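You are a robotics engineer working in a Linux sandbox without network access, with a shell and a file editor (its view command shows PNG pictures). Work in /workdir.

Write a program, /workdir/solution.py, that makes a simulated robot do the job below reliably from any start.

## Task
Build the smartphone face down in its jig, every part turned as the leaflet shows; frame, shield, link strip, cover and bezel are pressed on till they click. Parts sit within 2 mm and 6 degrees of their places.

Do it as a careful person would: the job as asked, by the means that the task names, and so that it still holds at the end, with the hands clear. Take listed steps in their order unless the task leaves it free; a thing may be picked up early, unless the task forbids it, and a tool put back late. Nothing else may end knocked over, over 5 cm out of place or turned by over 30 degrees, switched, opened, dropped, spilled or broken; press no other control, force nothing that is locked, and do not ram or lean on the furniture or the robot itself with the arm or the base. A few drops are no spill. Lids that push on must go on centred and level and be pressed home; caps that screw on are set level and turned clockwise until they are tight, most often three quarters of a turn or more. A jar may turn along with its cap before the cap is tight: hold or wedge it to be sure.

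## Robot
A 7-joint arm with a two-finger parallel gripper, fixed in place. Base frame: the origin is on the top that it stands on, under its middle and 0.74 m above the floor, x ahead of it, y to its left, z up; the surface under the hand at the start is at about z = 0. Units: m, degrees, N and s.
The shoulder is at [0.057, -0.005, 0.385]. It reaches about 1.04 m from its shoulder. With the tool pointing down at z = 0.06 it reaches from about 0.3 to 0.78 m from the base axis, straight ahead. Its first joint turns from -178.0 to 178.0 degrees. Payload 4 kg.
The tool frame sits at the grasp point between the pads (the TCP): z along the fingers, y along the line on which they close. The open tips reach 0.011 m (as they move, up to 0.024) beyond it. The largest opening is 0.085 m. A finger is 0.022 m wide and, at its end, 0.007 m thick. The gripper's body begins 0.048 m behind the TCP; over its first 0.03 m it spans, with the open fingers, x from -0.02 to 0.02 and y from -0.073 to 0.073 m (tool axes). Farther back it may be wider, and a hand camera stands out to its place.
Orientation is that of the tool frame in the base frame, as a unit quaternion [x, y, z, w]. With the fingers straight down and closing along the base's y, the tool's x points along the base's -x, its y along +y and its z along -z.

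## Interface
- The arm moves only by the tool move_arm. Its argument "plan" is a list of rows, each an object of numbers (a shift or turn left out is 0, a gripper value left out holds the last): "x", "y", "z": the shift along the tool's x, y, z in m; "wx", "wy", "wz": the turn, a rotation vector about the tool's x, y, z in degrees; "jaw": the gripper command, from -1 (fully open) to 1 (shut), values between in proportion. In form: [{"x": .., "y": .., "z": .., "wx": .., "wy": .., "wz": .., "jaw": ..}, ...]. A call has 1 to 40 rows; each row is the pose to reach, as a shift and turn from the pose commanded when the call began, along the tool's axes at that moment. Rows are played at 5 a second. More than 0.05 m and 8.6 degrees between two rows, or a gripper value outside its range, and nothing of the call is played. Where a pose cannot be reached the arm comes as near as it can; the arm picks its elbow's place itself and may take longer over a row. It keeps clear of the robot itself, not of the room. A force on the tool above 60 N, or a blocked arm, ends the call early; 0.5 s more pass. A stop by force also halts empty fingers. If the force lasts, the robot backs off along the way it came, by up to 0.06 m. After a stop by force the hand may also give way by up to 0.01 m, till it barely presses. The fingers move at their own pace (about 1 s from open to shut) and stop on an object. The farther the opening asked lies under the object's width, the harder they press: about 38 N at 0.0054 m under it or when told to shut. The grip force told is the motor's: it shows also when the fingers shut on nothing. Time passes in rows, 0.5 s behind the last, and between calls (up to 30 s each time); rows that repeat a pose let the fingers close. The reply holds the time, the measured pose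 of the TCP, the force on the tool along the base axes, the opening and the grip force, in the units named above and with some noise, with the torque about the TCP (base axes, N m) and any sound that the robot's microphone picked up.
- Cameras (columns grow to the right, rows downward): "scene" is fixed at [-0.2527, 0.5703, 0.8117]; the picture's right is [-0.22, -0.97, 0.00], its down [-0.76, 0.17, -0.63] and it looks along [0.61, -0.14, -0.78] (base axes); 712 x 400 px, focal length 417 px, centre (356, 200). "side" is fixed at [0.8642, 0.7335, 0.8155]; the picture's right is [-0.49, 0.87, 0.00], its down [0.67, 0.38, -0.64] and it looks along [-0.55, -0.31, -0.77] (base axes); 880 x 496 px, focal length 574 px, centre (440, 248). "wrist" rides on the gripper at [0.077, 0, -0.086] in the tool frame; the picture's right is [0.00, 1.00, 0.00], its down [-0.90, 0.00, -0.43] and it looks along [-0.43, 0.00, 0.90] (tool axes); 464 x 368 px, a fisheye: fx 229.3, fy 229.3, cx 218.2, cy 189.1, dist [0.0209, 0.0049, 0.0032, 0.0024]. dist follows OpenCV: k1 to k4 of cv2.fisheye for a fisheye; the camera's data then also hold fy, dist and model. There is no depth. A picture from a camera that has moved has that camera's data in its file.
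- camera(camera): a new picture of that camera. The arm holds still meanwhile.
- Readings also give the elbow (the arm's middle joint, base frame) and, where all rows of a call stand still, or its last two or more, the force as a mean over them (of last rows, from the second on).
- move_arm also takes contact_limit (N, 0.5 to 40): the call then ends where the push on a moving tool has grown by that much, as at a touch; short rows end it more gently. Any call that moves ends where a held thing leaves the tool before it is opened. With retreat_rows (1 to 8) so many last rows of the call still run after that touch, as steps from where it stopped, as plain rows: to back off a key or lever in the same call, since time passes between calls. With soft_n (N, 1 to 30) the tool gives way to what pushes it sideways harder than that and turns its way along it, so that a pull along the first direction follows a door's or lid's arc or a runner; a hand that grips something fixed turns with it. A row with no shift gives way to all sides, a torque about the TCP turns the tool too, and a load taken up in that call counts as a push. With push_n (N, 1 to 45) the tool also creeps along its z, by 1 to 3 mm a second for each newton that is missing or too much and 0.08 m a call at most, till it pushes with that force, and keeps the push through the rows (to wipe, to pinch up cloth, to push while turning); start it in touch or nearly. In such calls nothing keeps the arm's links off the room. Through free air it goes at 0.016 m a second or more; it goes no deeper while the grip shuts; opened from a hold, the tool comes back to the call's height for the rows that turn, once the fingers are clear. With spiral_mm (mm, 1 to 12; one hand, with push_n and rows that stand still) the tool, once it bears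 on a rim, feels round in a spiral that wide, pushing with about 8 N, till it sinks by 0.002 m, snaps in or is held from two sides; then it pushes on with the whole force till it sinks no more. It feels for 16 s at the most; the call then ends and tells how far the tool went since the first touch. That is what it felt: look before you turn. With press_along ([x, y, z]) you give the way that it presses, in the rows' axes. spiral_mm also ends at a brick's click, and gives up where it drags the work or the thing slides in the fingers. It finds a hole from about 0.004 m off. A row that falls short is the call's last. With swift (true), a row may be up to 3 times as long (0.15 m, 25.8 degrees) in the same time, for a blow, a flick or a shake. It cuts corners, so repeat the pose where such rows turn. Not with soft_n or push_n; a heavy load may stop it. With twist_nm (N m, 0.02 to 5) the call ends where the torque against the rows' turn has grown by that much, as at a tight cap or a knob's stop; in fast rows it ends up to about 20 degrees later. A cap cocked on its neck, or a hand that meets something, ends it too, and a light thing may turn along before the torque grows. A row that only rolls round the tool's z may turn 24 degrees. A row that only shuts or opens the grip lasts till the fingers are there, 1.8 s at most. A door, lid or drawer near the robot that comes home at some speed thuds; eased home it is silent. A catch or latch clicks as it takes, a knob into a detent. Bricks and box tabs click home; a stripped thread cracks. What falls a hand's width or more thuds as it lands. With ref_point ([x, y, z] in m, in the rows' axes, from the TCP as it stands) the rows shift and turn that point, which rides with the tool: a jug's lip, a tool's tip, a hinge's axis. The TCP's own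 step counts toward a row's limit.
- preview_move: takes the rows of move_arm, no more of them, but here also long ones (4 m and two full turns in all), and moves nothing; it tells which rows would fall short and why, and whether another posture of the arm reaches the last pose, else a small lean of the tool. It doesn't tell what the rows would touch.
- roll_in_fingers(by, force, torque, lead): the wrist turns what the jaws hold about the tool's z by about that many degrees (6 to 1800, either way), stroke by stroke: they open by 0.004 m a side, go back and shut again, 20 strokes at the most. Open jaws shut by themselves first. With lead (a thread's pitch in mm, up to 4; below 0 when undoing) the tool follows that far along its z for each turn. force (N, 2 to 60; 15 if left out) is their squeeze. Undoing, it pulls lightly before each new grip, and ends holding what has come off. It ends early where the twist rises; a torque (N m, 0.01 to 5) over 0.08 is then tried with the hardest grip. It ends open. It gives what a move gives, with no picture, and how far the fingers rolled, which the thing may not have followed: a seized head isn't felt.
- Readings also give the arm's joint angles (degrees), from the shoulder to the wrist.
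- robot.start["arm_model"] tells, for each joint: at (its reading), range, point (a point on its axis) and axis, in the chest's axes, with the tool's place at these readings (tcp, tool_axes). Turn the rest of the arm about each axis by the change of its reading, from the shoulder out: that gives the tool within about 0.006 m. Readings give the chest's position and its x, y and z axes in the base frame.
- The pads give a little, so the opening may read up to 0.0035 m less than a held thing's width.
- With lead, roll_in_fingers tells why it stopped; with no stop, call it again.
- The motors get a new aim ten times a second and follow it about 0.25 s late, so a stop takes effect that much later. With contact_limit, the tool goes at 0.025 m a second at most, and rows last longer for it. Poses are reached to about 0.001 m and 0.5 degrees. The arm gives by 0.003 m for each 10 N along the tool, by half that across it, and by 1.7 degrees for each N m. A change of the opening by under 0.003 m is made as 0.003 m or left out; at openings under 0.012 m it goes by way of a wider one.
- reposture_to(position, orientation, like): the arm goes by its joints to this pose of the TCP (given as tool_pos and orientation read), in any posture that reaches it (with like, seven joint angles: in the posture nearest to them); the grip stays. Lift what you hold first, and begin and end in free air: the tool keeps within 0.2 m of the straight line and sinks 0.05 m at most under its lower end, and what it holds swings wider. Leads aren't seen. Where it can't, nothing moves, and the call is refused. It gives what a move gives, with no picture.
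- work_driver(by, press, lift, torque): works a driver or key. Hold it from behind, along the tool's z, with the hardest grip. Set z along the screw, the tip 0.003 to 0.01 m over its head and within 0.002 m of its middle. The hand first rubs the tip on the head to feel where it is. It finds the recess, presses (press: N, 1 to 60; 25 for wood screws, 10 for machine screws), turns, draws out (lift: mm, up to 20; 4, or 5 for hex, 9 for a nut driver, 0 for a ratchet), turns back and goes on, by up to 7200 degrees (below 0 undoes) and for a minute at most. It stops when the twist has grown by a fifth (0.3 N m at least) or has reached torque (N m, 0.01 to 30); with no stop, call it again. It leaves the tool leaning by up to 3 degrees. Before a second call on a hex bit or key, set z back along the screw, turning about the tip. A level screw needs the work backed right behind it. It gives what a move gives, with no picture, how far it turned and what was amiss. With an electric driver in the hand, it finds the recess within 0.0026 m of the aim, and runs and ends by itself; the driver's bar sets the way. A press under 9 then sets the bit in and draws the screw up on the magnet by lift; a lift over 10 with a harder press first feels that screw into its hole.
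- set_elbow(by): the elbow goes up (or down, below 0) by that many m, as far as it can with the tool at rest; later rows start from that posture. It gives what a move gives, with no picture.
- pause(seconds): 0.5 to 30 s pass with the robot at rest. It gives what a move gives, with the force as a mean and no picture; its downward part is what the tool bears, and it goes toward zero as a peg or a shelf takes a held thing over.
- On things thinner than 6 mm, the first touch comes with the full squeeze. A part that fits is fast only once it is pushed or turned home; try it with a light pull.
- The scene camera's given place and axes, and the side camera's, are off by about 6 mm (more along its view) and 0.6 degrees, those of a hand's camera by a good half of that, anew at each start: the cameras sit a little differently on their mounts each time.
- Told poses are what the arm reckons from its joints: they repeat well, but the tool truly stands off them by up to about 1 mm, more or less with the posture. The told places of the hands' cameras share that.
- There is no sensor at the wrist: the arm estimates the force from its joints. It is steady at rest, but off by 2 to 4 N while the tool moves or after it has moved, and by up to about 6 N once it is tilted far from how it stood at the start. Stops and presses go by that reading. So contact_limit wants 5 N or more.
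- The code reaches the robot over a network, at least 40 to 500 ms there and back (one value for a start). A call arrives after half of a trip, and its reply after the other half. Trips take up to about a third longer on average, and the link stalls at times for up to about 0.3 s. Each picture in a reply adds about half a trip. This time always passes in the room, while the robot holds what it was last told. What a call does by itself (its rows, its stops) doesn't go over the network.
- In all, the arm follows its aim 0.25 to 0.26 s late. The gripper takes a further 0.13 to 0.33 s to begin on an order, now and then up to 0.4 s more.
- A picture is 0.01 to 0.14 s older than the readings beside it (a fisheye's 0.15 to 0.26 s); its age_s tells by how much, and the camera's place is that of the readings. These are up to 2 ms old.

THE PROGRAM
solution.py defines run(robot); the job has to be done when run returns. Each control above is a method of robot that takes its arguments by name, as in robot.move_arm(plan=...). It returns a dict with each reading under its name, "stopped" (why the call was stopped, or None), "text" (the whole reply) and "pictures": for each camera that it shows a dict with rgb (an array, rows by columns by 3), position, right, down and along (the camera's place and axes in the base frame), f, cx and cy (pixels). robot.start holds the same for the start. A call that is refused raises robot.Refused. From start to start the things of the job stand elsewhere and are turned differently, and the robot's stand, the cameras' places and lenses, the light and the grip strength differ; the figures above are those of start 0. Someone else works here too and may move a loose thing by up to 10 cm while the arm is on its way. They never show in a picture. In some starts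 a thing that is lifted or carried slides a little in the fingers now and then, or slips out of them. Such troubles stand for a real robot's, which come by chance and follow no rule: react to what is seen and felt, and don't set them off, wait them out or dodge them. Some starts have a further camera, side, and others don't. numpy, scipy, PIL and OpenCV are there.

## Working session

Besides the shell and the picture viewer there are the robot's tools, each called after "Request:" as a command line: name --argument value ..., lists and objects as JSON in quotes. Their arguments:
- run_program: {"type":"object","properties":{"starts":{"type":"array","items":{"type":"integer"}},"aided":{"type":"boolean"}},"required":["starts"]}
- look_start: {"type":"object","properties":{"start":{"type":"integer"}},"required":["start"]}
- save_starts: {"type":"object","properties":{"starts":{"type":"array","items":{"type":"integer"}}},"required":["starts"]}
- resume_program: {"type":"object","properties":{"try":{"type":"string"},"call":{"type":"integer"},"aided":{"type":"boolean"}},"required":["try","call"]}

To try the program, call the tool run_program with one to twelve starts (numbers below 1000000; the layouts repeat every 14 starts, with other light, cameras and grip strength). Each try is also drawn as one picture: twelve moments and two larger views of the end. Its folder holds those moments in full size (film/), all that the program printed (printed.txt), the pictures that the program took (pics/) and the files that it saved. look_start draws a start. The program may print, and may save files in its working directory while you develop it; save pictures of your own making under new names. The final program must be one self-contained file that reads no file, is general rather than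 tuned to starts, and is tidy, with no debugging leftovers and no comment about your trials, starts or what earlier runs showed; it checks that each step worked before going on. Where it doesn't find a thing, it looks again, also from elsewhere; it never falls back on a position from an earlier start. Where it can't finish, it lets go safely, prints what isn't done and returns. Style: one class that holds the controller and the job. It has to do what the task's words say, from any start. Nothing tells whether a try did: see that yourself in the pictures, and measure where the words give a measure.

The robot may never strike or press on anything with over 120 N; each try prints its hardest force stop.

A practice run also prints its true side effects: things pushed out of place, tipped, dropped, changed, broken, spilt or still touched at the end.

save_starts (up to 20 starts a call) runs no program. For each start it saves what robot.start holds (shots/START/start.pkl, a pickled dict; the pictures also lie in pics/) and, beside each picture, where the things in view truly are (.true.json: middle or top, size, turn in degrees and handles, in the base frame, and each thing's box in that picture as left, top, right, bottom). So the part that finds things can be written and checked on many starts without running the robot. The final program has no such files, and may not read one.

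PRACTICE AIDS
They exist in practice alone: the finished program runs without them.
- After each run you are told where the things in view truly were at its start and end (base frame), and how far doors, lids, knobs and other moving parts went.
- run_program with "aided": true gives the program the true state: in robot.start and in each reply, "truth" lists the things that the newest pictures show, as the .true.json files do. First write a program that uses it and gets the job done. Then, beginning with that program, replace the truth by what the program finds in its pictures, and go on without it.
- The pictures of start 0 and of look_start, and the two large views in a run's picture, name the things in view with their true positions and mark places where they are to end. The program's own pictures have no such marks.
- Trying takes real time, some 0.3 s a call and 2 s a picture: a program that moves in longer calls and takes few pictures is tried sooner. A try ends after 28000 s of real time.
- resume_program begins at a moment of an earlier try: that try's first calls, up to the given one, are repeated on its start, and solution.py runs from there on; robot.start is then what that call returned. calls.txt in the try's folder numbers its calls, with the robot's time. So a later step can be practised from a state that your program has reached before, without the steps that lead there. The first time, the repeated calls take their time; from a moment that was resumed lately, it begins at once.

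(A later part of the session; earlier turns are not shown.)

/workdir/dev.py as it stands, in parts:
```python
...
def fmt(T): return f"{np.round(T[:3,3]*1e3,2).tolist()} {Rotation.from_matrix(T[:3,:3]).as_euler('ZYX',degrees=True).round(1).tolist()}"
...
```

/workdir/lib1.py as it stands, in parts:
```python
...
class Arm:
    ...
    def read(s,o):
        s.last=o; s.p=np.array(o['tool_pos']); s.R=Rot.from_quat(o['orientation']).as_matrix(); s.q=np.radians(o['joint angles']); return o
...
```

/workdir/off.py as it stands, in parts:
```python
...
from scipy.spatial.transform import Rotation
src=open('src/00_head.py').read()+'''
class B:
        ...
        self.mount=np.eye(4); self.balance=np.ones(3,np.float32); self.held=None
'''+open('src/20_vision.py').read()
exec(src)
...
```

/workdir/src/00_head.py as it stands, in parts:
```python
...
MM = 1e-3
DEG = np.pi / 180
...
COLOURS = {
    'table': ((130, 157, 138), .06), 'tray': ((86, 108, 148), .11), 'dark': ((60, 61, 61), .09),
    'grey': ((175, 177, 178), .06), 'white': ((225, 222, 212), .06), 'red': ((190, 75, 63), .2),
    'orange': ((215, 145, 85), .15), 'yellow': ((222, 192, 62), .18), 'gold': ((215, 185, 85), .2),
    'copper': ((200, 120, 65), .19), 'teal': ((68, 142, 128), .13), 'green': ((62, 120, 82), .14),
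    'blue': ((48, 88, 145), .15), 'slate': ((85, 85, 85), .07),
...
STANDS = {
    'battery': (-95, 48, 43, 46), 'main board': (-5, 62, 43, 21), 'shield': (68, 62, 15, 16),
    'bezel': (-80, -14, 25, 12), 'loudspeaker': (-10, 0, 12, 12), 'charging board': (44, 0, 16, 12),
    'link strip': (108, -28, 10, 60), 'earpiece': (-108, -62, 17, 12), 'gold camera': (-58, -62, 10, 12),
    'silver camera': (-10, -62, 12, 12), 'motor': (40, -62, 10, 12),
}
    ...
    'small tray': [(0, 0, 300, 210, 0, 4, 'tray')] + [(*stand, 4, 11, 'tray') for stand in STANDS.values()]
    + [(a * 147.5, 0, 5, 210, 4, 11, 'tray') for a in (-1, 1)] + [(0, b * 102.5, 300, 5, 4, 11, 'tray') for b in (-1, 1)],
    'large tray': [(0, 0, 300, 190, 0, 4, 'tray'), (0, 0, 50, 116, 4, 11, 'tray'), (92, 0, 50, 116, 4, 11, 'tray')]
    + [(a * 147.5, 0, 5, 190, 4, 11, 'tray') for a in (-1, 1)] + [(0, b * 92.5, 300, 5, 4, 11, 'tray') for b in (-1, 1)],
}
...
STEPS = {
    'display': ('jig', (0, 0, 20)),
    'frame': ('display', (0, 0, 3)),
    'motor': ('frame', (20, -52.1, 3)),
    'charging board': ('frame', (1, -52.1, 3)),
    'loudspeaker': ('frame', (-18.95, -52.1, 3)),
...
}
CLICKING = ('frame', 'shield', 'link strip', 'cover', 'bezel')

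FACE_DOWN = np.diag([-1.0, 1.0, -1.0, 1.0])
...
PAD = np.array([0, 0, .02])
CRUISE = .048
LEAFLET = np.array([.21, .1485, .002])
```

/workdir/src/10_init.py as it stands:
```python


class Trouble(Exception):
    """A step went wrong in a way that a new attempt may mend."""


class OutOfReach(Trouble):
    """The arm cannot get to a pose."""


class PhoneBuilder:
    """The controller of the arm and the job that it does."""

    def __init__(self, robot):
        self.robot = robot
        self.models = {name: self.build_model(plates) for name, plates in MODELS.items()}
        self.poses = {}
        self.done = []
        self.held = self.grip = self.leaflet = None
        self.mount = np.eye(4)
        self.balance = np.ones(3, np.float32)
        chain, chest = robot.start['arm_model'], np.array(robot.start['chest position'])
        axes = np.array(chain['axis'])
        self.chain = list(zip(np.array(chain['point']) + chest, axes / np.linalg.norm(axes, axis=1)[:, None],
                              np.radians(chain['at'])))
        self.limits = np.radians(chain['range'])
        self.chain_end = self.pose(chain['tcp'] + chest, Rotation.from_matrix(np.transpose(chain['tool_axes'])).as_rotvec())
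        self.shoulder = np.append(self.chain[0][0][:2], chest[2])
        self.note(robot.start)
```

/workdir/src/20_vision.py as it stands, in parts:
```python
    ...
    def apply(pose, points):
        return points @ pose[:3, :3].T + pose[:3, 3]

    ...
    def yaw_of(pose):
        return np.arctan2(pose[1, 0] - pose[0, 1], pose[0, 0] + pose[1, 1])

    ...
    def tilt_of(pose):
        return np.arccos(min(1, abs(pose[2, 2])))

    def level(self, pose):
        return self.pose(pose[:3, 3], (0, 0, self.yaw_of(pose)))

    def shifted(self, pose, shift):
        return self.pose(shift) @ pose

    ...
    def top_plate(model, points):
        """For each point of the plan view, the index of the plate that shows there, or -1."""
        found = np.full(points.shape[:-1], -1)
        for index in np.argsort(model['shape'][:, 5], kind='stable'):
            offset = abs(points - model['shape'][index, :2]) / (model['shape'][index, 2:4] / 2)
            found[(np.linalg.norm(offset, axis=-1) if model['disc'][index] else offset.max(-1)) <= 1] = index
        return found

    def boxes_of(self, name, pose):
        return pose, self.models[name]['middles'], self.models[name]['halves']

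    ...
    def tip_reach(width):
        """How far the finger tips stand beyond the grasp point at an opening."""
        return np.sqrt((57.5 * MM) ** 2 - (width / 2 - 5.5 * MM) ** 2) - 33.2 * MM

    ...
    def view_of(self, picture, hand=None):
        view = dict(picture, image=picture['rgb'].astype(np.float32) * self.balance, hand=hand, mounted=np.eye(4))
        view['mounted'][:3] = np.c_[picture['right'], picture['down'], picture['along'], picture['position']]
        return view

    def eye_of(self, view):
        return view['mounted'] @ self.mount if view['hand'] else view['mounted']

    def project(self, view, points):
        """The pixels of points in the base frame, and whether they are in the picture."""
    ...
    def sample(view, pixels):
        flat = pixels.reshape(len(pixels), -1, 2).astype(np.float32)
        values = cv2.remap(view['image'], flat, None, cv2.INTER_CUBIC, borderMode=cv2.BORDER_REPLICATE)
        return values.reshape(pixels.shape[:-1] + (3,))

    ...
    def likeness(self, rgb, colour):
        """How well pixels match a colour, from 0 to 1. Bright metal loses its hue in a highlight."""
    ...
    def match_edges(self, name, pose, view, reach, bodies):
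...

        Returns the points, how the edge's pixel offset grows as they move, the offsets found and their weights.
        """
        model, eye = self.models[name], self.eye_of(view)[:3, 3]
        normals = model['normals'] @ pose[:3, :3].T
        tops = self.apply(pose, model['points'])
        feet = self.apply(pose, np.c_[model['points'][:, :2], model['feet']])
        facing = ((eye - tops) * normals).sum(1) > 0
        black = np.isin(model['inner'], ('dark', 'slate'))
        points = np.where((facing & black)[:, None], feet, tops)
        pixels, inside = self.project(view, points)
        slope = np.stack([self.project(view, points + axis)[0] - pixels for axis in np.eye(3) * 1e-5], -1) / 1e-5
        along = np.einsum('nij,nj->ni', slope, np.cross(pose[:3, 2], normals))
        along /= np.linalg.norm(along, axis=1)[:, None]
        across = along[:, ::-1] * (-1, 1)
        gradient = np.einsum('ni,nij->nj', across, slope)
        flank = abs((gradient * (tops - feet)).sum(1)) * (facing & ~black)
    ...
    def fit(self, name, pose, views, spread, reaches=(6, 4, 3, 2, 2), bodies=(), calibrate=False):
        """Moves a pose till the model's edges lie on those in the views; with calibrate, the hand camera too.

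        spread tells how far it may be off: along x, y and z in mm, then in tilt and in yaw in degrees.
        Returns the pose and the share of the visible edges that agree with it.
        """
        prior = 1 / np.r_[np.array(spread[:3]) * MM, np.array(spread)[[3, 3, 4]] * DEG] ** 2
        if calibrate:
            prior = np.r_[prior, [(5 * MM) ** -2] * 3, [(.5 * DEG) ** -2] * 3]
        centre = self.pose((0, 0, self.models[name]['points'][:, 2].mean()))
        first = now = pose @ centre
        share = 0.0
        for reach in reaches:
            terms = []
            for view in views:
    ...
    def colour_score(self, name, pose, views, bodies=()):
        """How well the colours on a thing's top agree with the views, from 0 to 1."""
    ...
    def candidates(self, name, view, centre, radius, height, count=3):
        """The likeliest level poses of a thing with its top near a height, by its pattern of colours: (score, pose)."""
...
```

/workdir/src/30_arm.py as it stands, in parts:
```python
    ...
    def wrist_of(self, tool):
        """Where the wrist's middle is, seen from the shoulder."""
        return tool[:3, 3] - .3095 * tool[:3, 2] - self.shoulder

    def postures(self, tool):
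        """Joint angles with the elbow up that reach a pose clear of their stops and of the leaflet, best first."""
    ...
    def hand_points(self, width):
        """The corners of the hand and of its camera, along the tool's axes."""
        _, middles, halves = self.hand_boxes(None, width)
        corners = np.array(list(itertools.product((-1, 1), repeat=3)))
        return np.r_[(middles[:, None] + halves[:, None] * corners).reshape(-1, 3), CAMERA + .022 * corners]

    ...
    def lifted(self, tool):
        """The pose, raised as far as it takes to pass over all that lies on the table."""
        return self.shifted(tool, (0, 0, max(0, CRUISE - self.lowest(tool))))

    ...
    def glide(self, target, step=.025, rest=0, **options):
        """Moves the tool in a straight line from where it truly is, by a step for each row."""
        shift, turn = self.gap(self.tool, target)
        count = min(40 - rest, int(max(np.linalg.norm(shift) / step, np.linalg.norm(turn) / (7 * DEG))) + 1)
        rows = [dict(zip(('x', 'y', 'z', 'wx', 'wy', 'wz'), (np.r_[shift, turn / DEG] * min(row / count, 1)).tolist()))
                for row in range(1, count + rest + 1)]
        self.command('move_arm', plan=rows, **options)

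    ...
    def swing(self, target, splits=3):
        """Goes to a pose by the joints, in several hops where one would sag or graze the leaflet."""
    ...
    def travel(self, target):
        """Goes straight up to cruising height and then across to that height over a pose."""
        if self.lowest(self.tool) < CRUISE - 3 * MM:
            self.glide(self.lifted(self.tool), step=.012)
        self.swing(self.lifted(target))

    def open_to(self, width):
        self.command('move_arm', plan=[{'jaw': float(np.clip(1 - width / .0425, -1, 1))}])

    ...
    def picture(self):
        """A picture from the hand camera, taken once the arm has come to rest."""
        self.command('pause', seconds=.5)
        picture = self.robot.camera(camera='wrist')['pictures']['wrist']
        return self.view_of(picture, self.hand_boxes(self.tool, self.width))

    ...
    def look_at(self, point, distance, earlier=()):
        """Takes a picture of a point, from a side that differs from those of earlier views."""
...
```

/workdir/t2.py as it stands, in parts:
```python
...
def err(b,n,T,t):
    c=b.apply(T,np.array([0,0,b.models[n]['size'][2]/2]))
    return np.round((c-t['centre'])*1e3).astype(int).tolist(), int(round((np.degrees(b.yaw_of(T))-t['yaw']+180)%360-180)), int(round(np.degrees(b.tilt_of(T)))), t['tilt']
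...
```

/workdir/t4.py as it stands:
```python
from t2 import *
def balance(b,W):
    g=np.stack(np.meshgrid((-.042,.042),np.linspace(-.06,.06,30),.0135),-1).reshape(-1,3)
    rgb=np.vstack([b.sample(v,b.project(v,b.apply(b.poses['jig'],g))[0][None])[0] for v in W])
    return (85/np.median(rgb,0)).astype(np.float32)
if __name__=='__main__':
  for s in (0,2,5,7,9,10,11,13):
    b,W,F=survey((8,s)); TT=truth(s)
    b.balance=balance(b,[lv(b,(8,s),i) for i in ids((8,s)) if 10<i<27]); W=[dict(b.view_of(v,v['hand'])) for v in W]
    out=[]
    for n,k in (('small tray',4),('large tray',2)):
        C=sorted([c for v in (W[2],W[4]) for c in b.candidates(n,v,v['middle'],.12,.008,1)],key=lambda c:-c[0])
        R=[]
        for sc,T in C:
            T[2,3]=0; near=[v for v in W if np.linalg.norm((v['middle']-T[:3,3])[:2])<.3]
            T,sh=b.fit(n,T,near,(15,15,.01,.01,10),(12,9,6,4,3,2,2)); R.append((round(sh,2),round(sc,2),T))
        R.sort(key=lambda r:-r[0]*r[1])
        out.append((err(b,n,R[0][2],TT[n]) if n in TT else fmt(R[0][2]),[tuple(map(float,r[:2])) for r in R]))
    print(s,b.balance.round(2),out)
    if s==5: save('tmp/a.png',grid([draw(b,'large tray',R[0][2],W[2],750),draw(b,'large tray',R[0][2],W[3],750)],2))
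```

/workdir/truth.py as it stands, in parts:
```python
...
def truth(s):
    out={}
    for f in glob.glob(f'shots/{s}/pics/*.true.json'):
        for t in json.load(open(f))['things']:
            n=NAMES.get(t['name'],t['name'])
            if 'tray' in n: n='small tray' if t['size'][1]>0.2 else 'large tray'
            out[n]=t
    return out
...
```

View /workdir/tmp/a.png

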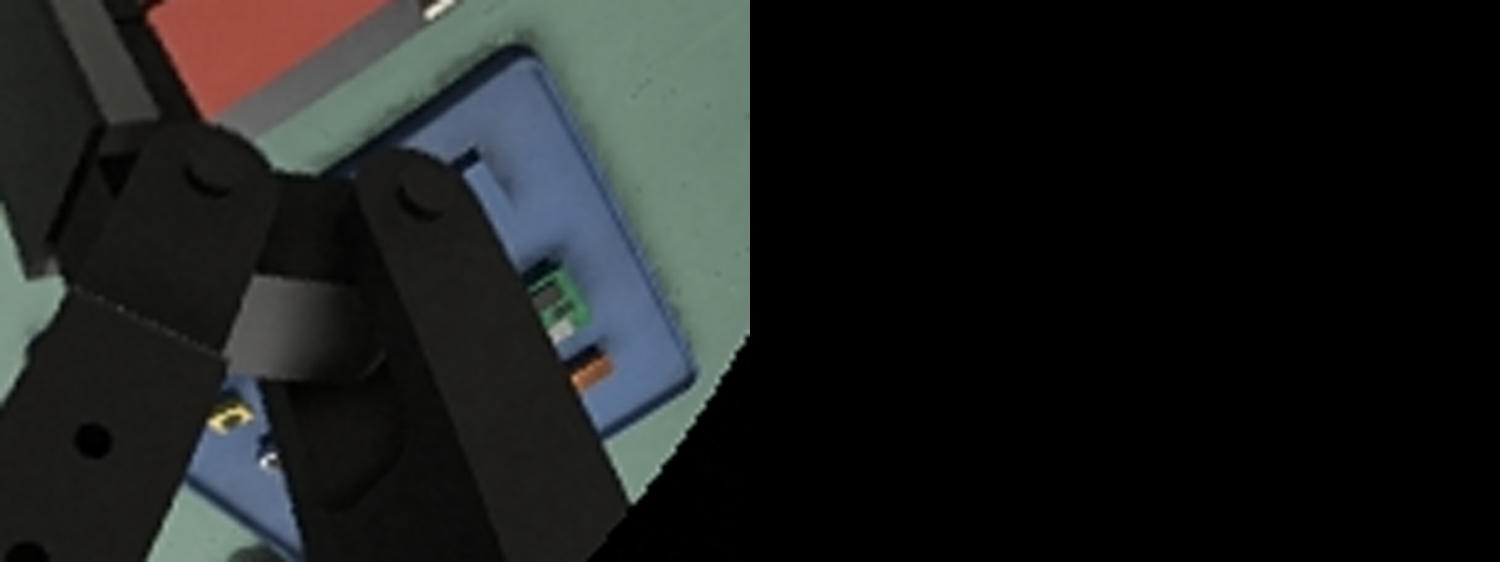

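```bash
cd /workdir; python3 - <<'E'
s=open('src/00_head.py').read()
s=s.replace("(a * 147.5, 0, 5, 210, 4, 11,","(a * 147.5, 0, 5, 210, 0, 11,").replace("(0, b * 102.5, 300, 5, 4, 11,","(0, b * 102.5, 300, 5, 0, 11,")
s=s.replace("(a * 147.5, 0, 5, 190, 4, 11,","(a * 147.5, 0, 5, 190, 0, 11,").replace("(0, b * 92.5, 300, 5, 4, 11,","(0, b * 92.5, 300, 5, 0, 11,")
s=s.replace("CLICKING =","""# In how many turns a thing looks the same.
SYMMETRY = {'loudspeaker': 4, 'silver camera': 4, 'motor': 2, 'gold camera': 2, 'earpiece': 2, 'shield': 2,
            'link strip': 2, 'bezel': 2, 'small tray': 2, 'large tray': 2}
CLICKING =""")
open('src/00_head.py','w').write(s)
s=open('src/20_vision.py').read()
s=s.replace("('dark', 'slate'))","('dark', 'slate', 'tray'))")
s=s.replace("""        prior = 1 / np.r_[np.array(spread[:3]) * MM, np.array(spread)[[3, 3, 4]] * DEG] ** 2""","""        prior = 1 / (np.array(spread) * np.repeat((MM, DEG), 3)) ** 2""")
s=s.replace("along x, y and z in mm, then in tilt and in yaw in degrees.","along its x, y and z in mm, then about them in degrees.")
s=s.replace("hand=hand, mounted=np.eye(4))","hand=hand, mounted=np.eye(4))").replace("picture['rgb'].astype(np.float32) * self.balance","picture['rgb'] * (self.balance if hand else np.float32(1))")
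open('src/20_vision.py','w').write(s)
E
cat > src/40_find.py <<'E'

    # ------------------------------------------------------------------ getting to know the bench

    def find_jig(self):
        """Finds the jig from afar and confirms it from above."""
        self.glide(self.shifted(self.tool, (0, 0, max(0, .38 - self.tool[2, 3]))))
        for bearing in (None, -50, 0, 50):
            if bearing is not None:
                self.swing(self.pose(self.shoulder + .4 * self.pose(turn=(0, 0, bearing * DEG))[:3, 0]) @ FACE_DOWN)
            found = [guess for view in self.fixed_views() + [self.picture()]
                     for guess in self.candidates('jig', view, (.35, 0), .6, PAD[2], 2)]
            for _, guess in sorted(found, key=lambda guess: -guess[0])[:2]:
                with contextlib.suppress(OutOfReach):
                    view = self.look_at(guess[:3, 3], .47)
                    pose, share = self.sight_jig(view, guess)
                    if share > .4 and self.colour_score('jig', pose, [view]) > .35:
                        return pose
        raise Trouble('the jig is nowhere to be seen')

    def sight_jig(self, view, guess):
        pose = self.candidates('jig', view, guess[:3, 3], .13, PAD[2], 1)[0][1]
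        return self.fit('jig', pose, [view], (20, 20, 10, 2, 2, 10), (10, 8, 6, 4, 3, 2))

    def calibrate(self, jig):
        """Learns from the jig how the hand camera truly sits and how it shows colours."""
        views, sightings = [], []
        for distance in (.25, .25, .14, .14, .14, .14):
            views.append(self.look_at(self.apply(jig, PAD), distance, views[2:] if distance < .2 else views))
            jig = self.level(self.sight_jig(views[-1], jig)[0])
            sightings.append(jig[:3, 3].copy())
        rows = [np.c_[np.eye(3), -self.eye_of(view)[:3, :3]] for view in views] + [np.eye(6)[2], .05 * np.eye(6)[3:]]
        solution = np.linalg.lstsq(np.vstack(rows), np.concatenate(sightings + [np.zeros(4)]), rcond=None)[0]
        jig[:3, 3], self.mount = solution[:3], self.mount @ self.pose(solution[3:])
        jig, _ = self.fit('jig', jig, views, (5, 5, 1, .3, .3, 3), (6, 5, 4, 3, 2), calibrate=True)
        jig[2, 3] = self.feel_height(self.apply(jig, PAD)) - PAD[2]
        jig, share = self.fit('jig', self.level(jig), views, (5, 5, .005, .3, .3, 3), (5, 4, 3, 2, 2), calibrate=True)
        if share < .55:
            raise Trouble('the views of the jig do not agree')
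        margin = np.stack(np.meshgrid((-.042, .042), np.linspace(-.06, .06, 30), .0135), -1).reshape(-1, 3)
        slate = np.median(np.vstack([self.colours_at(view, self.apply(jig, margin)) for view in views]), 0)
        self.balance = self.balance * np.float32(COLOURS['slate'][0] / slate * np.sqrt(slate.mean() / 85))
        label = np.stack(np.meshgrid(np.linspace(-.03, .03, 40), np.linspace(-.079, -.071, 8), .0135), -1).reshape(-1, 3)
        self.poses['jig'] = max((self.level(jig) @ self.pose(turn=(0, 0, turn)) for turn in (0, np.pi)), key=lambda end: sum(
            self.colours_at(view, self.apply(end, label)).mean(1).std() for view in views[:2]))
        self.table = jig[2, 3]

    def colours_at(self, view, points):
        return self.sample(view, self.project(view, points)[0][None])[0]

    def feel_height(self, point):
        """The height at which the shut fingers touch a surface that is seen at a point."""
        self.open_to(0)
        tool = self.pose(point + (0, 0, self.tip_reach(0)), (0, 0, self.yaw_of(self.tool @ FACE_DOWN))) @ FACE_DOWN
        self.travel(tool)
        self.glide(self.shifted(tool, (0, 0, .008)), step=.008)
        self.glide(self.shifted(tool, (0, 0, -.012)), step=.6 * MM, contact_limit=6)
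        touched = self.reply['stopped']
        height = self.tool[2, 3] - self.tip_reach(0)
        self.glide(self.lifted(self.tool), step=.012)
        self.open_to(.085)
        if not touched:
            raise Trouble('the fingers felt nothing where the jig was seen')
        return height

    def fixed_views(self):
        """New pictures from the cameras that stand in the room."""
        return [self.view_of(self.robot.camera(camera=name)['pictures'][name]) for name in self.cameras]

    def survey(self, rows=(-.04,)):
        """Looks over the bench on both sides of the jig."""
        self.overview = []
        for y, x in itertools.product(rows, (0, -.22, -.44, .22, .44)):
            with contextlib.suppress(OutOfReach):
                self.overview.append(self.look_at(self.apply(self.poses['jig'], np.array([x, y, .01])), .27))

    def overview_of(self, pose, radius=.24):
        return [view for view in self.overview if np.linalg.norm((view['middle'] - pose[:3, 3])[:2]) < radius]

    def find_leaflet(self):
        """Finds the leaflet, which leans back behind the jig, by its pale face and the table round its foot."""
        lean = self.pose(turn=(62 * DEG, 0, 0)) @ self.pose((0, LEAFLET[1], 0))
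        face = self.apply(lean, np.stack(np.meshgrid(np.linspace(-.2, .2, 15), (-.14, -.125, -.08), 0), -1).reshape(-1, 3))
        ground = np.array([(x, y, 0) for x in np.linspace(-.2, .2, 15) for y in (-.008, -.02)]
                          + [(a * x, y, 0) for a in (-1, 1) for x in (.22, .235) for y in (0, .01, .02)])
        options = np.array([self.poses['jig'] @ self.pose((x, y, 0), (0, 0, yaw * DEG)) for x, y, yaw in itertools.product(
            np.arange(-.12, .121, .015), np.arange(.11, .3, .01), range(-27, 28, 3))])
        points = np.einsum('nij,pj->npi', options[:, :3, :3], np.r_[face, ground]) + options[:, None, :3, 3]
        score = 0
        for view in self.fixed_views() + self.overview:
            pixels, seen = self.project(view, points)
            rgb = self.sample(view, pixels)
            paleness = self.likeness(rgb, 'white') - self.likeness(rgb, 'table')
            score = score + (seen * paleness) @ np.r_[np.ones(len(face)), -np.ones(len(ground))]
        self.leaflet = options[np.argmax(score)] @ lean

    def find_trays(self):
        """Finds the two blue trays and tells them apart by their sizes."""
        found = sorted((guess for view in self.overview for guess in self.candidates(
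            'large tray', view, view['middle'], .12, .008, 1)), key=lambda guess: -guess[0])
        first = found[0][1]
        second = next((pose for _, pose in found if np.linalg.norm(pose[:3, 3] - first[:3, 3]) > .25), first)
        fits = {}
        for name, (index, pose) in itertools.product(('small tray', 'large tray'), enumerate((first, second))):
            pose[2, 3] = self.table
            fits[name, index] = self.fit(name, self.turned_like(name, pose, self.poses['jig']), self.overview_of(pose, .3),
                                         (15, 15, .01, .01, .01, 10), (14, 12, 9, 6, 4, 3, 2))
        small = max((0, 1), key=lambda index: fits['small tray', index][1] + fits['large tray', 1 - index][1])
        self.poses['small tray'], self.poses['large tray'] = fits['small tray', small][0], fits['large tray', 1 - small][0]

    # ------------------------------------------------------------------ finding parts

    def bodies(self, *without):
        """The things that may hide others."""
        return [self.boxes_of(name, pose) for name, pose in self.poses.items() if name not in without and 'tray' not in name]

    def top_of(self, name, pose):
        return self.apply(pose, np.array([0, 0, self.models[name]['points'][:, 2].mean()]))

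    def turned_like(self, name, pose, reference):
        """Of the turns in which a thing looks the same, the one nearest to a reference."""
        step = 2 * np.pi / SYMMETRY.get(name, 1)
        return pose @ self.pose(turn=(0, 0, step * round((self.yaw_of(reference) - self.yaw_of(pose)) / step)))

    def headroom(self, points, *without):
        """How far points lie above the table and above the things on it, each along its own up."""
        room = points[:, 2] - self.table
        for name, pose in self.poses.items():
            if name not in without:
                local = (points - pose[:3, 3]) @ pose[:3, :3]
                over = (abs(local[:, :2]) < self.models[name]['size'][:2] / 2).all(1)
                if over.any():
                    plates = self.top_plate(self.models[name], local[over, :2])
                    tops = np.append(self.models[name]['shape'][:, 5], -1)[plates]
                    room[over] = np.minimum(room[over], local[over, 2] - tops)
        return room

    def stand_of(self, name):
        return self.poses['small tray'] @ self.pose(np.r_[STANDS[name][:2], 11] * MM)

    def rating(self, name, pose, share, views):
        """How well a pose is borne out. What lies within the face of another part is likely to be print on it."""
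        others = [other for other in STEPS if other != name and other in self.poses]
        top = self.top_of(name, pose)
        inside = self.headroom(top[None], name, 'jig', 'small tray', 'large tray')[0] < 1.5 * MM and others
        return share * self.colour_score(name, pose, views, self.bodies(name)) * (.4 if inside else 1)

    def guesses(self, name):
        """The poses in which the overview may show a part, best first."""
        found = sorted((guess for view in self.overview for guess in self.candidates(
            name, view, view['middle'], .16, self.table + .015, 2)), key=lambda guess: -guess[0])
        tries = [(pose, (8, 8, 5, 8, 8, 10), 0) for _, pose in found[:6]]
        if name in STANDS:
            tries.insert(0, (self.stand_of(name), (4, 4, .2, .2, .2, 2), .5))
        rated = []
        for pose, spread, bonus in tries:
            if all(np.linalg.norm(pose[:2, 3] - other[:2, 3]) > .008 for _, other in rated):
                views = self.overview_of(pose)
                pose, share = self.fit(name, pose, views, spread, bodies=self.bodies(name) if name == 'cover' else ())
                rated.append(((self.rating(name, pose, share, views) + .1 * bonus) * (1 + bonus), pose))
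        return [pose for _, pose in sorted(rated, key=lambda guess: -guess[0])]

    def take_stock(self):
        """Notes where the overview shows each loose part."""
        for name in sorted(set(STEPS) - set(self.done), key=lambda name: (name == 'cover', -self.models[name]['size'].prod())):
            self.poses[name] = self.guesses(name)[0]

    def refine(self, name, starts, views):
        """The best fit to close views from some starting poses: (rating, pose). Lying flat is the likelier way."""
        bodies = [self.boxes_of(other, pose) for other, pose in self.poses.items()
                  if other != name and (other in self.done or other in STEPS and name == 'cover')]
        if name == 'shield':
            starts = list(starts) + [pose @ self.pose(turn=(0, 0, np.pi / 2)) for pose in starts]
        rated = []
        for start in starts:
            pose, share = self.fit(name, start, views, (8, 8, 8, 20, 20, 12), (10, 8, 6, 4, 3, 2, 2), bodies)
            rated.append((share * self.colour_score(name, pose, views, bodies), pose))
            if self.tilt_of(pose) < 9 * DEG:
                pose, share = self.fit(name, self.level(pose), views, (2, 2, 2, .05, .05, 3), (3, 2, 2), bodies)
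                rated.append((1.05 * share * self.colour_score(name, pose, views, bodies), pose))
        rating, pose = max(rated, key=lambda entry: entry[0])
        return rating, self.turned_like(name, pose, self.poses['jig'])

    def inspect(self, name, guess):
        """Looks closely at a place from two sides: (rating, pose, views)."""
        size = self.models[name]['size']
        point, distance = self.top_of(name, guess), .135 + .2 * max(0, size[:2].max() - .03)
        views = [self.look_at(point, distance)]
        starts = [pose for _, pose in self.candidates(name, views[0], point, .02, point[2], 1)] + [guess]
        views.append(self.look_at(point, distance, views))
        return (*self.refine(name, starts, views), views)

    def locate(self, name):
        """Finds a loose part precisely, looking farther afield where it is not at its last known place."""
        rating, self.poses[name], views = self.inspect(name, self.poses[name])
        return views
E
cat > src/50_plan.py <<'E'

    # ------------------------------------------------------------------ choosing a grip

    def seat_of(self, name):
        base, place = STEPS[name]
        return self.poses[base] @ self.pose(np.array(place) * MM)

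    def finger_points(self, width, play):
        """Points on the finger tips all the way from holding a width to being play wider, and on the rest of the hand."""
        across = np.arange(-1 * MM, 8 * MM + play / 2, 1.2 * MM)
        reach = self.tip_reach(width + 2 * np.clip(across - 7 * MM, 0, play / 2))
        tips = [(x, side * (width / 2 + y), z) for x in np.linspace(-.0117, .0117, 17) for side in (-1, 1)
                for y, z in zip(across, reach)]
        flanks = [(x, y, z - rise) for x, y, z in tips if abs(x) > .011 for rise in (.003, .007, .012)]
        return np.r_[tips, flanks, self.hand_points(width + play)[8:]]

    def hold_pose(self, width, turn, offset, pitch, roll):
        """The tool's pose on a part, with the lowest corner of its finger tips level with the part's underside."""
        pose = self.pose(turn=(0, 0, turn)) @ self.pose((offset, 0, 0)) @ FACE_DOWN @ self.pose(turn=(roll, 0, 0))
        pose = pose @ self.pose(turn=(0, pitch, 0)) @ self.pose((-.009 * np.clip(pitch / .3, -1, 1) * -1, 0, -self.tip_reach(width)))
        corners = np.array([(x, y, self.tip_reach(width)) for x in (-.011, .011) for y in (-width / 2, width / 2)])
        return self.shifted(pose, (0, 0, -self.apply(pose, corners)[:, 2].min()))

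    def plan_grip(self, name, seat, avoid=()):
        """The best way to take a part as it lies and to set it on a seat, or None."""
        model, pose = self.models[name], self.poses[name]
        x, y, width, length, _, flank = model['shape'][0]
        ways = []
        for turn in np.arange(4) * np.pi / 2:
            across, along = (length, width) if round(np.cos(turn)) else (width, length)
            if across < .061:
                span = max(6 * MM, .36 * along)
                for share, pitch, roll in itertools.product(np.linspace(-1, 1, 9), range(-50, 51, 10), (0, -4, 4, -9, 9, -15, 15)):
                    cost = share ** 2 * (1 + 10 * span) + abs(pitch) / 15 + abs(roll) / 3
                    ways.append((cost, across, turn, share * span, pitch * DEG, roll * DEG))
        best = dict(cost=np.inf)
        for cost, across, turn, offset, pitch, roll in sorted(ways):
            if cost >= best['cost']:
                break
            taking, setting = (self.hold_pose(across, turn, offset, pitch, lean) for lean in (roll, 0))
            if not all(.247 < np.linalg.norm(self.wrist_of(tool)) < .729 for tool in (pose @ taking, seat @ setting)):
                continue
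            to_take = .3 * MM - self.headroom(self.apply(pose @ taking, self.finger_points(across, PLAY)), name).min()
            to_set = .3 * MM - self.headroom(self.apply(seat @ setting, self.finger_points(across, RELEASE)), name).min()
            lift = max(to_take / pose[2, 2], min(to_set, flank - 2.5 * MM), -1.5 * MM if along > .1 else -.5 * MM)
            depth, drop = flank - lift - across * abs(np.sin(roll)), max(0, to_set - lift)
            if depth < 1.2 * MM or drop > 1.5 * MM:
                continue
            cost += 3 * max(0, 2.5 - depth / MM) + drop / MM + .3 * max(0, lift / MM)
            taking, setting = self.shifted(taking, (0, 0, lift)), self.shifted(setting, (0, 0, lift))
            cost += sum(60 * max(0, np.linalg.norm(self.wrist_of(tool)) - .7) for tool in (pose @ taking, seat @ setting))
            if cost < best['cost']:
                joints = [next(self.postures(tool), None) for end in (pose @ taking, seat @ setting) for tool in (end, self.lifted(end))]
                if all(posture is not None for posture in joints):
                    cost += sum(abs(posture[2]) + max(0, abs(posture[6]) - 2.8) for posture in joints) / 2
                    if cost < best['cost']:
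                        best = dict(cost=cost, hold=taking, width=across, depth=depth, drop=drop, way=(turn / DEG, offset / MM, pitch / DEG, roll / DEG, lift / MM))
        return best if 'hold' in best else None
E
sed -i 's/^CRUISE = .048/CRUISE = .048\nPLAY = .008\nRELEASE = .004/' src/00_head.py
python3 - <<'E'
s=open('/workdir/src/10_init.py').read()
s=s.replace("        self.done = []\n","        self.done = []\n        self.overview = []\n        self.table = 0.0\n        self.cameras = [name for name in robot.start['pictures'] if name != 'wrist']\n")
open('/workdir/src/10_init.py','w').write(s)
E
cat > t5.py <<'E'
from t4 import *
def stock(s):
    b,W,F=survey((8,s)); b.table=b.poses['jig'][2,3]
    bal=balance(b,[lv(b,(8,s),i) for i in ids((8,s)) if 10<i<27]); b.balance=bal/np.sqrt(bal.mean()); b.overview=[b.view_of(v,v['hand']) for v in W[1:]]
    b.fixed_views=lambda:F[-len(b.cameras):] if len(F)>2 else F[-1:]
    t=time.time(); b.find_leaflet(); t1=time.time(); b.find_trays(); t2=time.time(); b.take_stock()
    print('---',s,round(t1-t,1),round(t2-t1,1),round(time.time()-t2,1))
    return b
if __name__=='__main__':
  for s in map(int,sys.argv[1:]):
    b=stock(s); TT=truth(s)
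    print('leaflet',fmt(b.leaflet),TT.get('leaflet',{}).get('centre'),TT.get('leaflet',{}).get('yaw'))
    print(' '.join(f"{n[:5]}{err(b,n,T,TT[n])}" for n,T in b.poses.items() if n in TT))
    pickle.dump((b.poses,b.leaflet,b.table),open(f'tmp/stock{s}.pkl','wb'))
E
(python3 t5.py 0 5 10 11 > tmp/o1 2>&1 &  python3 t5.py 2 7 9 13 >tmp/o2 2>&1; wait); cat tmp/o1 tmp/o2
```

```text
--- 0 1.6 1.1 16.6
leaflet [383.6, 97.22, 130.45] [-168.2, -0.1, 61.8] [0.384, 0.065, 0.133] -166.0
large([-1, 3, 0], 0, 0, 0) frame([0, 1, -1], -1, 4, 2) displ([1, 2, 0], 0, 9, 10) batte([1, 1, 0], 0, 1, 0) main ([0, 2, 0], 0, 0, 0) link ([-1, 2, 0], 0, 0, 0) earpi([0, 1, 0], 0, 0, 0) bezel([0, 1, 0], 0, 0, 0) silve([0, 1, -1], 0, 0, 0) charg([-1, 1, 0], 0, 0, 0) gold ([0, 1, 1], 0, 0, 0) louds([0, 2, 0], 0, 0, 0) motor([-1, 1, 0], 0, 0, 0) shiel([-1, 2, 0], 2, 0, 0) cover([0, 1, 0], -1, 2, 0)
--- 5 1.4 1.2 17.4
leaflet [372.56, -279.17, 131.34] [147.3, -0.2, 62.0] None None
jig([-1, 0, 0], 0, 0, 0) small([368, -311, -2], 19, 0, 0) frame([-1, 0, -2], 0, 1, 0) displ([-1, -1, 0], 0, 1, 0) batte([-2, 0, 2], -2, 15, 12) main ([0, 0, 0], -1, 1, 0) link ([-1, -1, 1], 1, 4, 0) earpi([-1, 0, -1], 0, 0, 0) bezel([-2, 0, -1], 1, 3, 0) silve([-2, 1, -4], -90, 3, 0) charg([0, 0, 0], 0, 3, 0) gold ([-1, 1, -2], 1, 3, 0) louds([1, -1, 6], -92, 3, 0) motor([-1, 0, 0], 0, 2, 0) shiel([0, -1, 0], 0, 1, 0) cover([0, 0, -1], 0, 2, 0)
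--- 10 1.4 1.1 17.7
leaflet [318.95, -240.17, 130.98] [126.3, 0.0, 61.9] [0.293, -0.248, 0.133] 125.0
jig([0, 0, 0], 0, 0, 0) frame([0, 1, -2], 0, 1, 2) displ([0, 0, -2], 1, 1, 0) batte([0, 0, 0], 0, 7, 8) main ([2, -2, 3], 1, 5, 0) link ([-1, -1, 0], 0, 6, 0) earpi([-1, 0, 2], 0, 2, 0) bezel([0, -1, 3], 0, 6, 0) silve([28, -247, -3], -6, 12, 0) charg([0, -1, 0], -1, 2, 0) gold ([-15, -89, -2], -120, 10, 0) louds([63, -47, -4], -90, 6, 0) motor([-1, 0, 0], 0, 4, 0) shiel([-1, -1, -1], -90, 7, 0) cover([0, 1, -1], 1, 1, 0)
--- 11 1.2 1.6 17.9
leaflet [338.05, -230.86, 130.62] [132.4, 0.1, 61.9] None None
jig([0, 1, 0], 0, 0, 0) small([-1, -2, -2], 0, 0, 0) frame([1, 0, -1], 0, 3, 2) displ([0, 1, -1], 0, 1, 0) batte([0, 0, 0], 0, 8, 0) main ([0, -1, 0], 0, 0, 0) link ([0, -1, 0], 0, 0, 0) earpi([0, 0, 0], 0, 0, 0) bezel([-1, -1, -1], 0, 19, 27) silve([0, 0, 0], 0, 0, 0) charg([0, 0, 0], -1, 0, 0) gold ([0, 0, 0], 0, 0, 0) louds([0, -1, 0], 1, 0, 0) motor([0, 0, 0], 0, 0, 0) shiel([0, 1, 2], -1, 9, 26) cover([0, 1, -1], 0, 4, 0)
--- 2 1.4 1.2 16.7
leaflet [352.09, -230.18, 130.81] [132.2, 0.0, 61.9] None None
jig([1, 1, 0], 0, 0, 0) small([-2, 0, -2], 0, 0, 0) frame([1, 1, -1], 0, 1, 2) displ([1, 1, -1], 1, 1, 0) batte([0, 1, -1], 0, 0, 0) main ([1, 1, 0], 0, 0, 0) link ([1, 1, 0], 1, 0, 0) earpi([0, 1, 0], 0, 0, 0) bezel([1, 1, 0], 0, 0, 0) silve([0, 1, 0], 0, 0, 0) charg([1, 1, 0], 1, 0, 0) gold ([0, 1, 0], 0, 0, 0) louds([1, 1, 0], 0, 0, 0) motor([1, 1, 0], 0, 0, 0) shiel([320, -169, 9], -179, 10, 0) cover([1, 1, 0], 0, 1, 0)
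--- 7 1.7 1.1 17.3
leaflet [416.11, 35.73, 131.18] [174.5, -0.2, 62.0] None None
jig([1, 0, 0], 0, 0, 0) small([0, -2, -1], 0, 0, 0) frame([1, 1, -2], 1, 1, 2) displ([2, 1, 0], 0, 1, 0) batte([1, -1, -1], 0, 12, 12) main ([1, 0, 0], 0, 0, 0) link ([1, 0, 0], 0, 0, 0) earpi([0, -1, 0], 0, 0, 0) bezel([1, 0, 1], 0, 0, 0) silve([0, 0, 0], 0, 0, 0) charg([1, 0, 1], 0, 0, 0) gold ([0, -1, 1], 0, 0, 0) louds([1, 0, 0], 0, 0, 0) motor([0, 0, 0], 0, 0, 0) shiel([1, 0, 1], 0, 0, 0) cover([1, 1, -1], 0, 3, 0)
--- 9 1.6 1.2 18.2
leaflet [294.48, -256.76, 131.03] [126.3, 0.0, 61.9] None None
jig([0, 0, 0], 0, 0, 0) large([1, -1, 0], 1, 0, 0) frame([0, 0, -1], 0, 2, 0) displ([0, 1, 0], 0, 4, 5) batte([0, 1, 0], 1, 2, 0) main ([0, 2, 0], 0, 0, 0) link ([-1, 1, 0], 0, 0, 0) earpi([0, 1, 0], 0, 0, 0) bezel([-1, 1, 0], 0, 0, 0) silve([0, 1, 0], 0, 0, 0) charg([0, 2, 0], 0, 0, 0) gold ([0, 1, 1], 0, 0, 0) louds([0, 1, 0], 0, 0, 0) motor([-1, 2, 0], 0, 0, 0) shiel([-1, 2, 3], 5, 14, 29) cover([0, 2, -1], 0, 2, 0)
--- 13 1.2 1.2 17.7
leaflet [463.9, 55.9, 130.57] [-173.8, -0.0, 61.9] [0.469, 0.026, 0.133] -174.0
jig([1, 0, 0], 0, 0, 0) frame([1, 0, -1], 1, 2, 2) displ([0, 0, 0], 1, 10, 9) batte([2, 2, 1], 0, 1, 0) main ([1, 1, 0], 0, 0, 0) link ([1, 2, 0], 0, 0, 0) earpi([0, 1, 0], 1, 0, 0) bezel([1, 1, 0], 1, 0, 0) silve([0, 0, 0], 1, 0, 0) charg([1, 1, 0], 1, 0, 0) gold ([0, 0, 0], 1, 0, 0) louds([1, 1, 0], 1, 0, 0) motor([0, 1, 0], 1, 0, 0) shiel([1, 1, -1], -180, 23, 28) cover([1, 0, -1], 1, 3, 0)
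```

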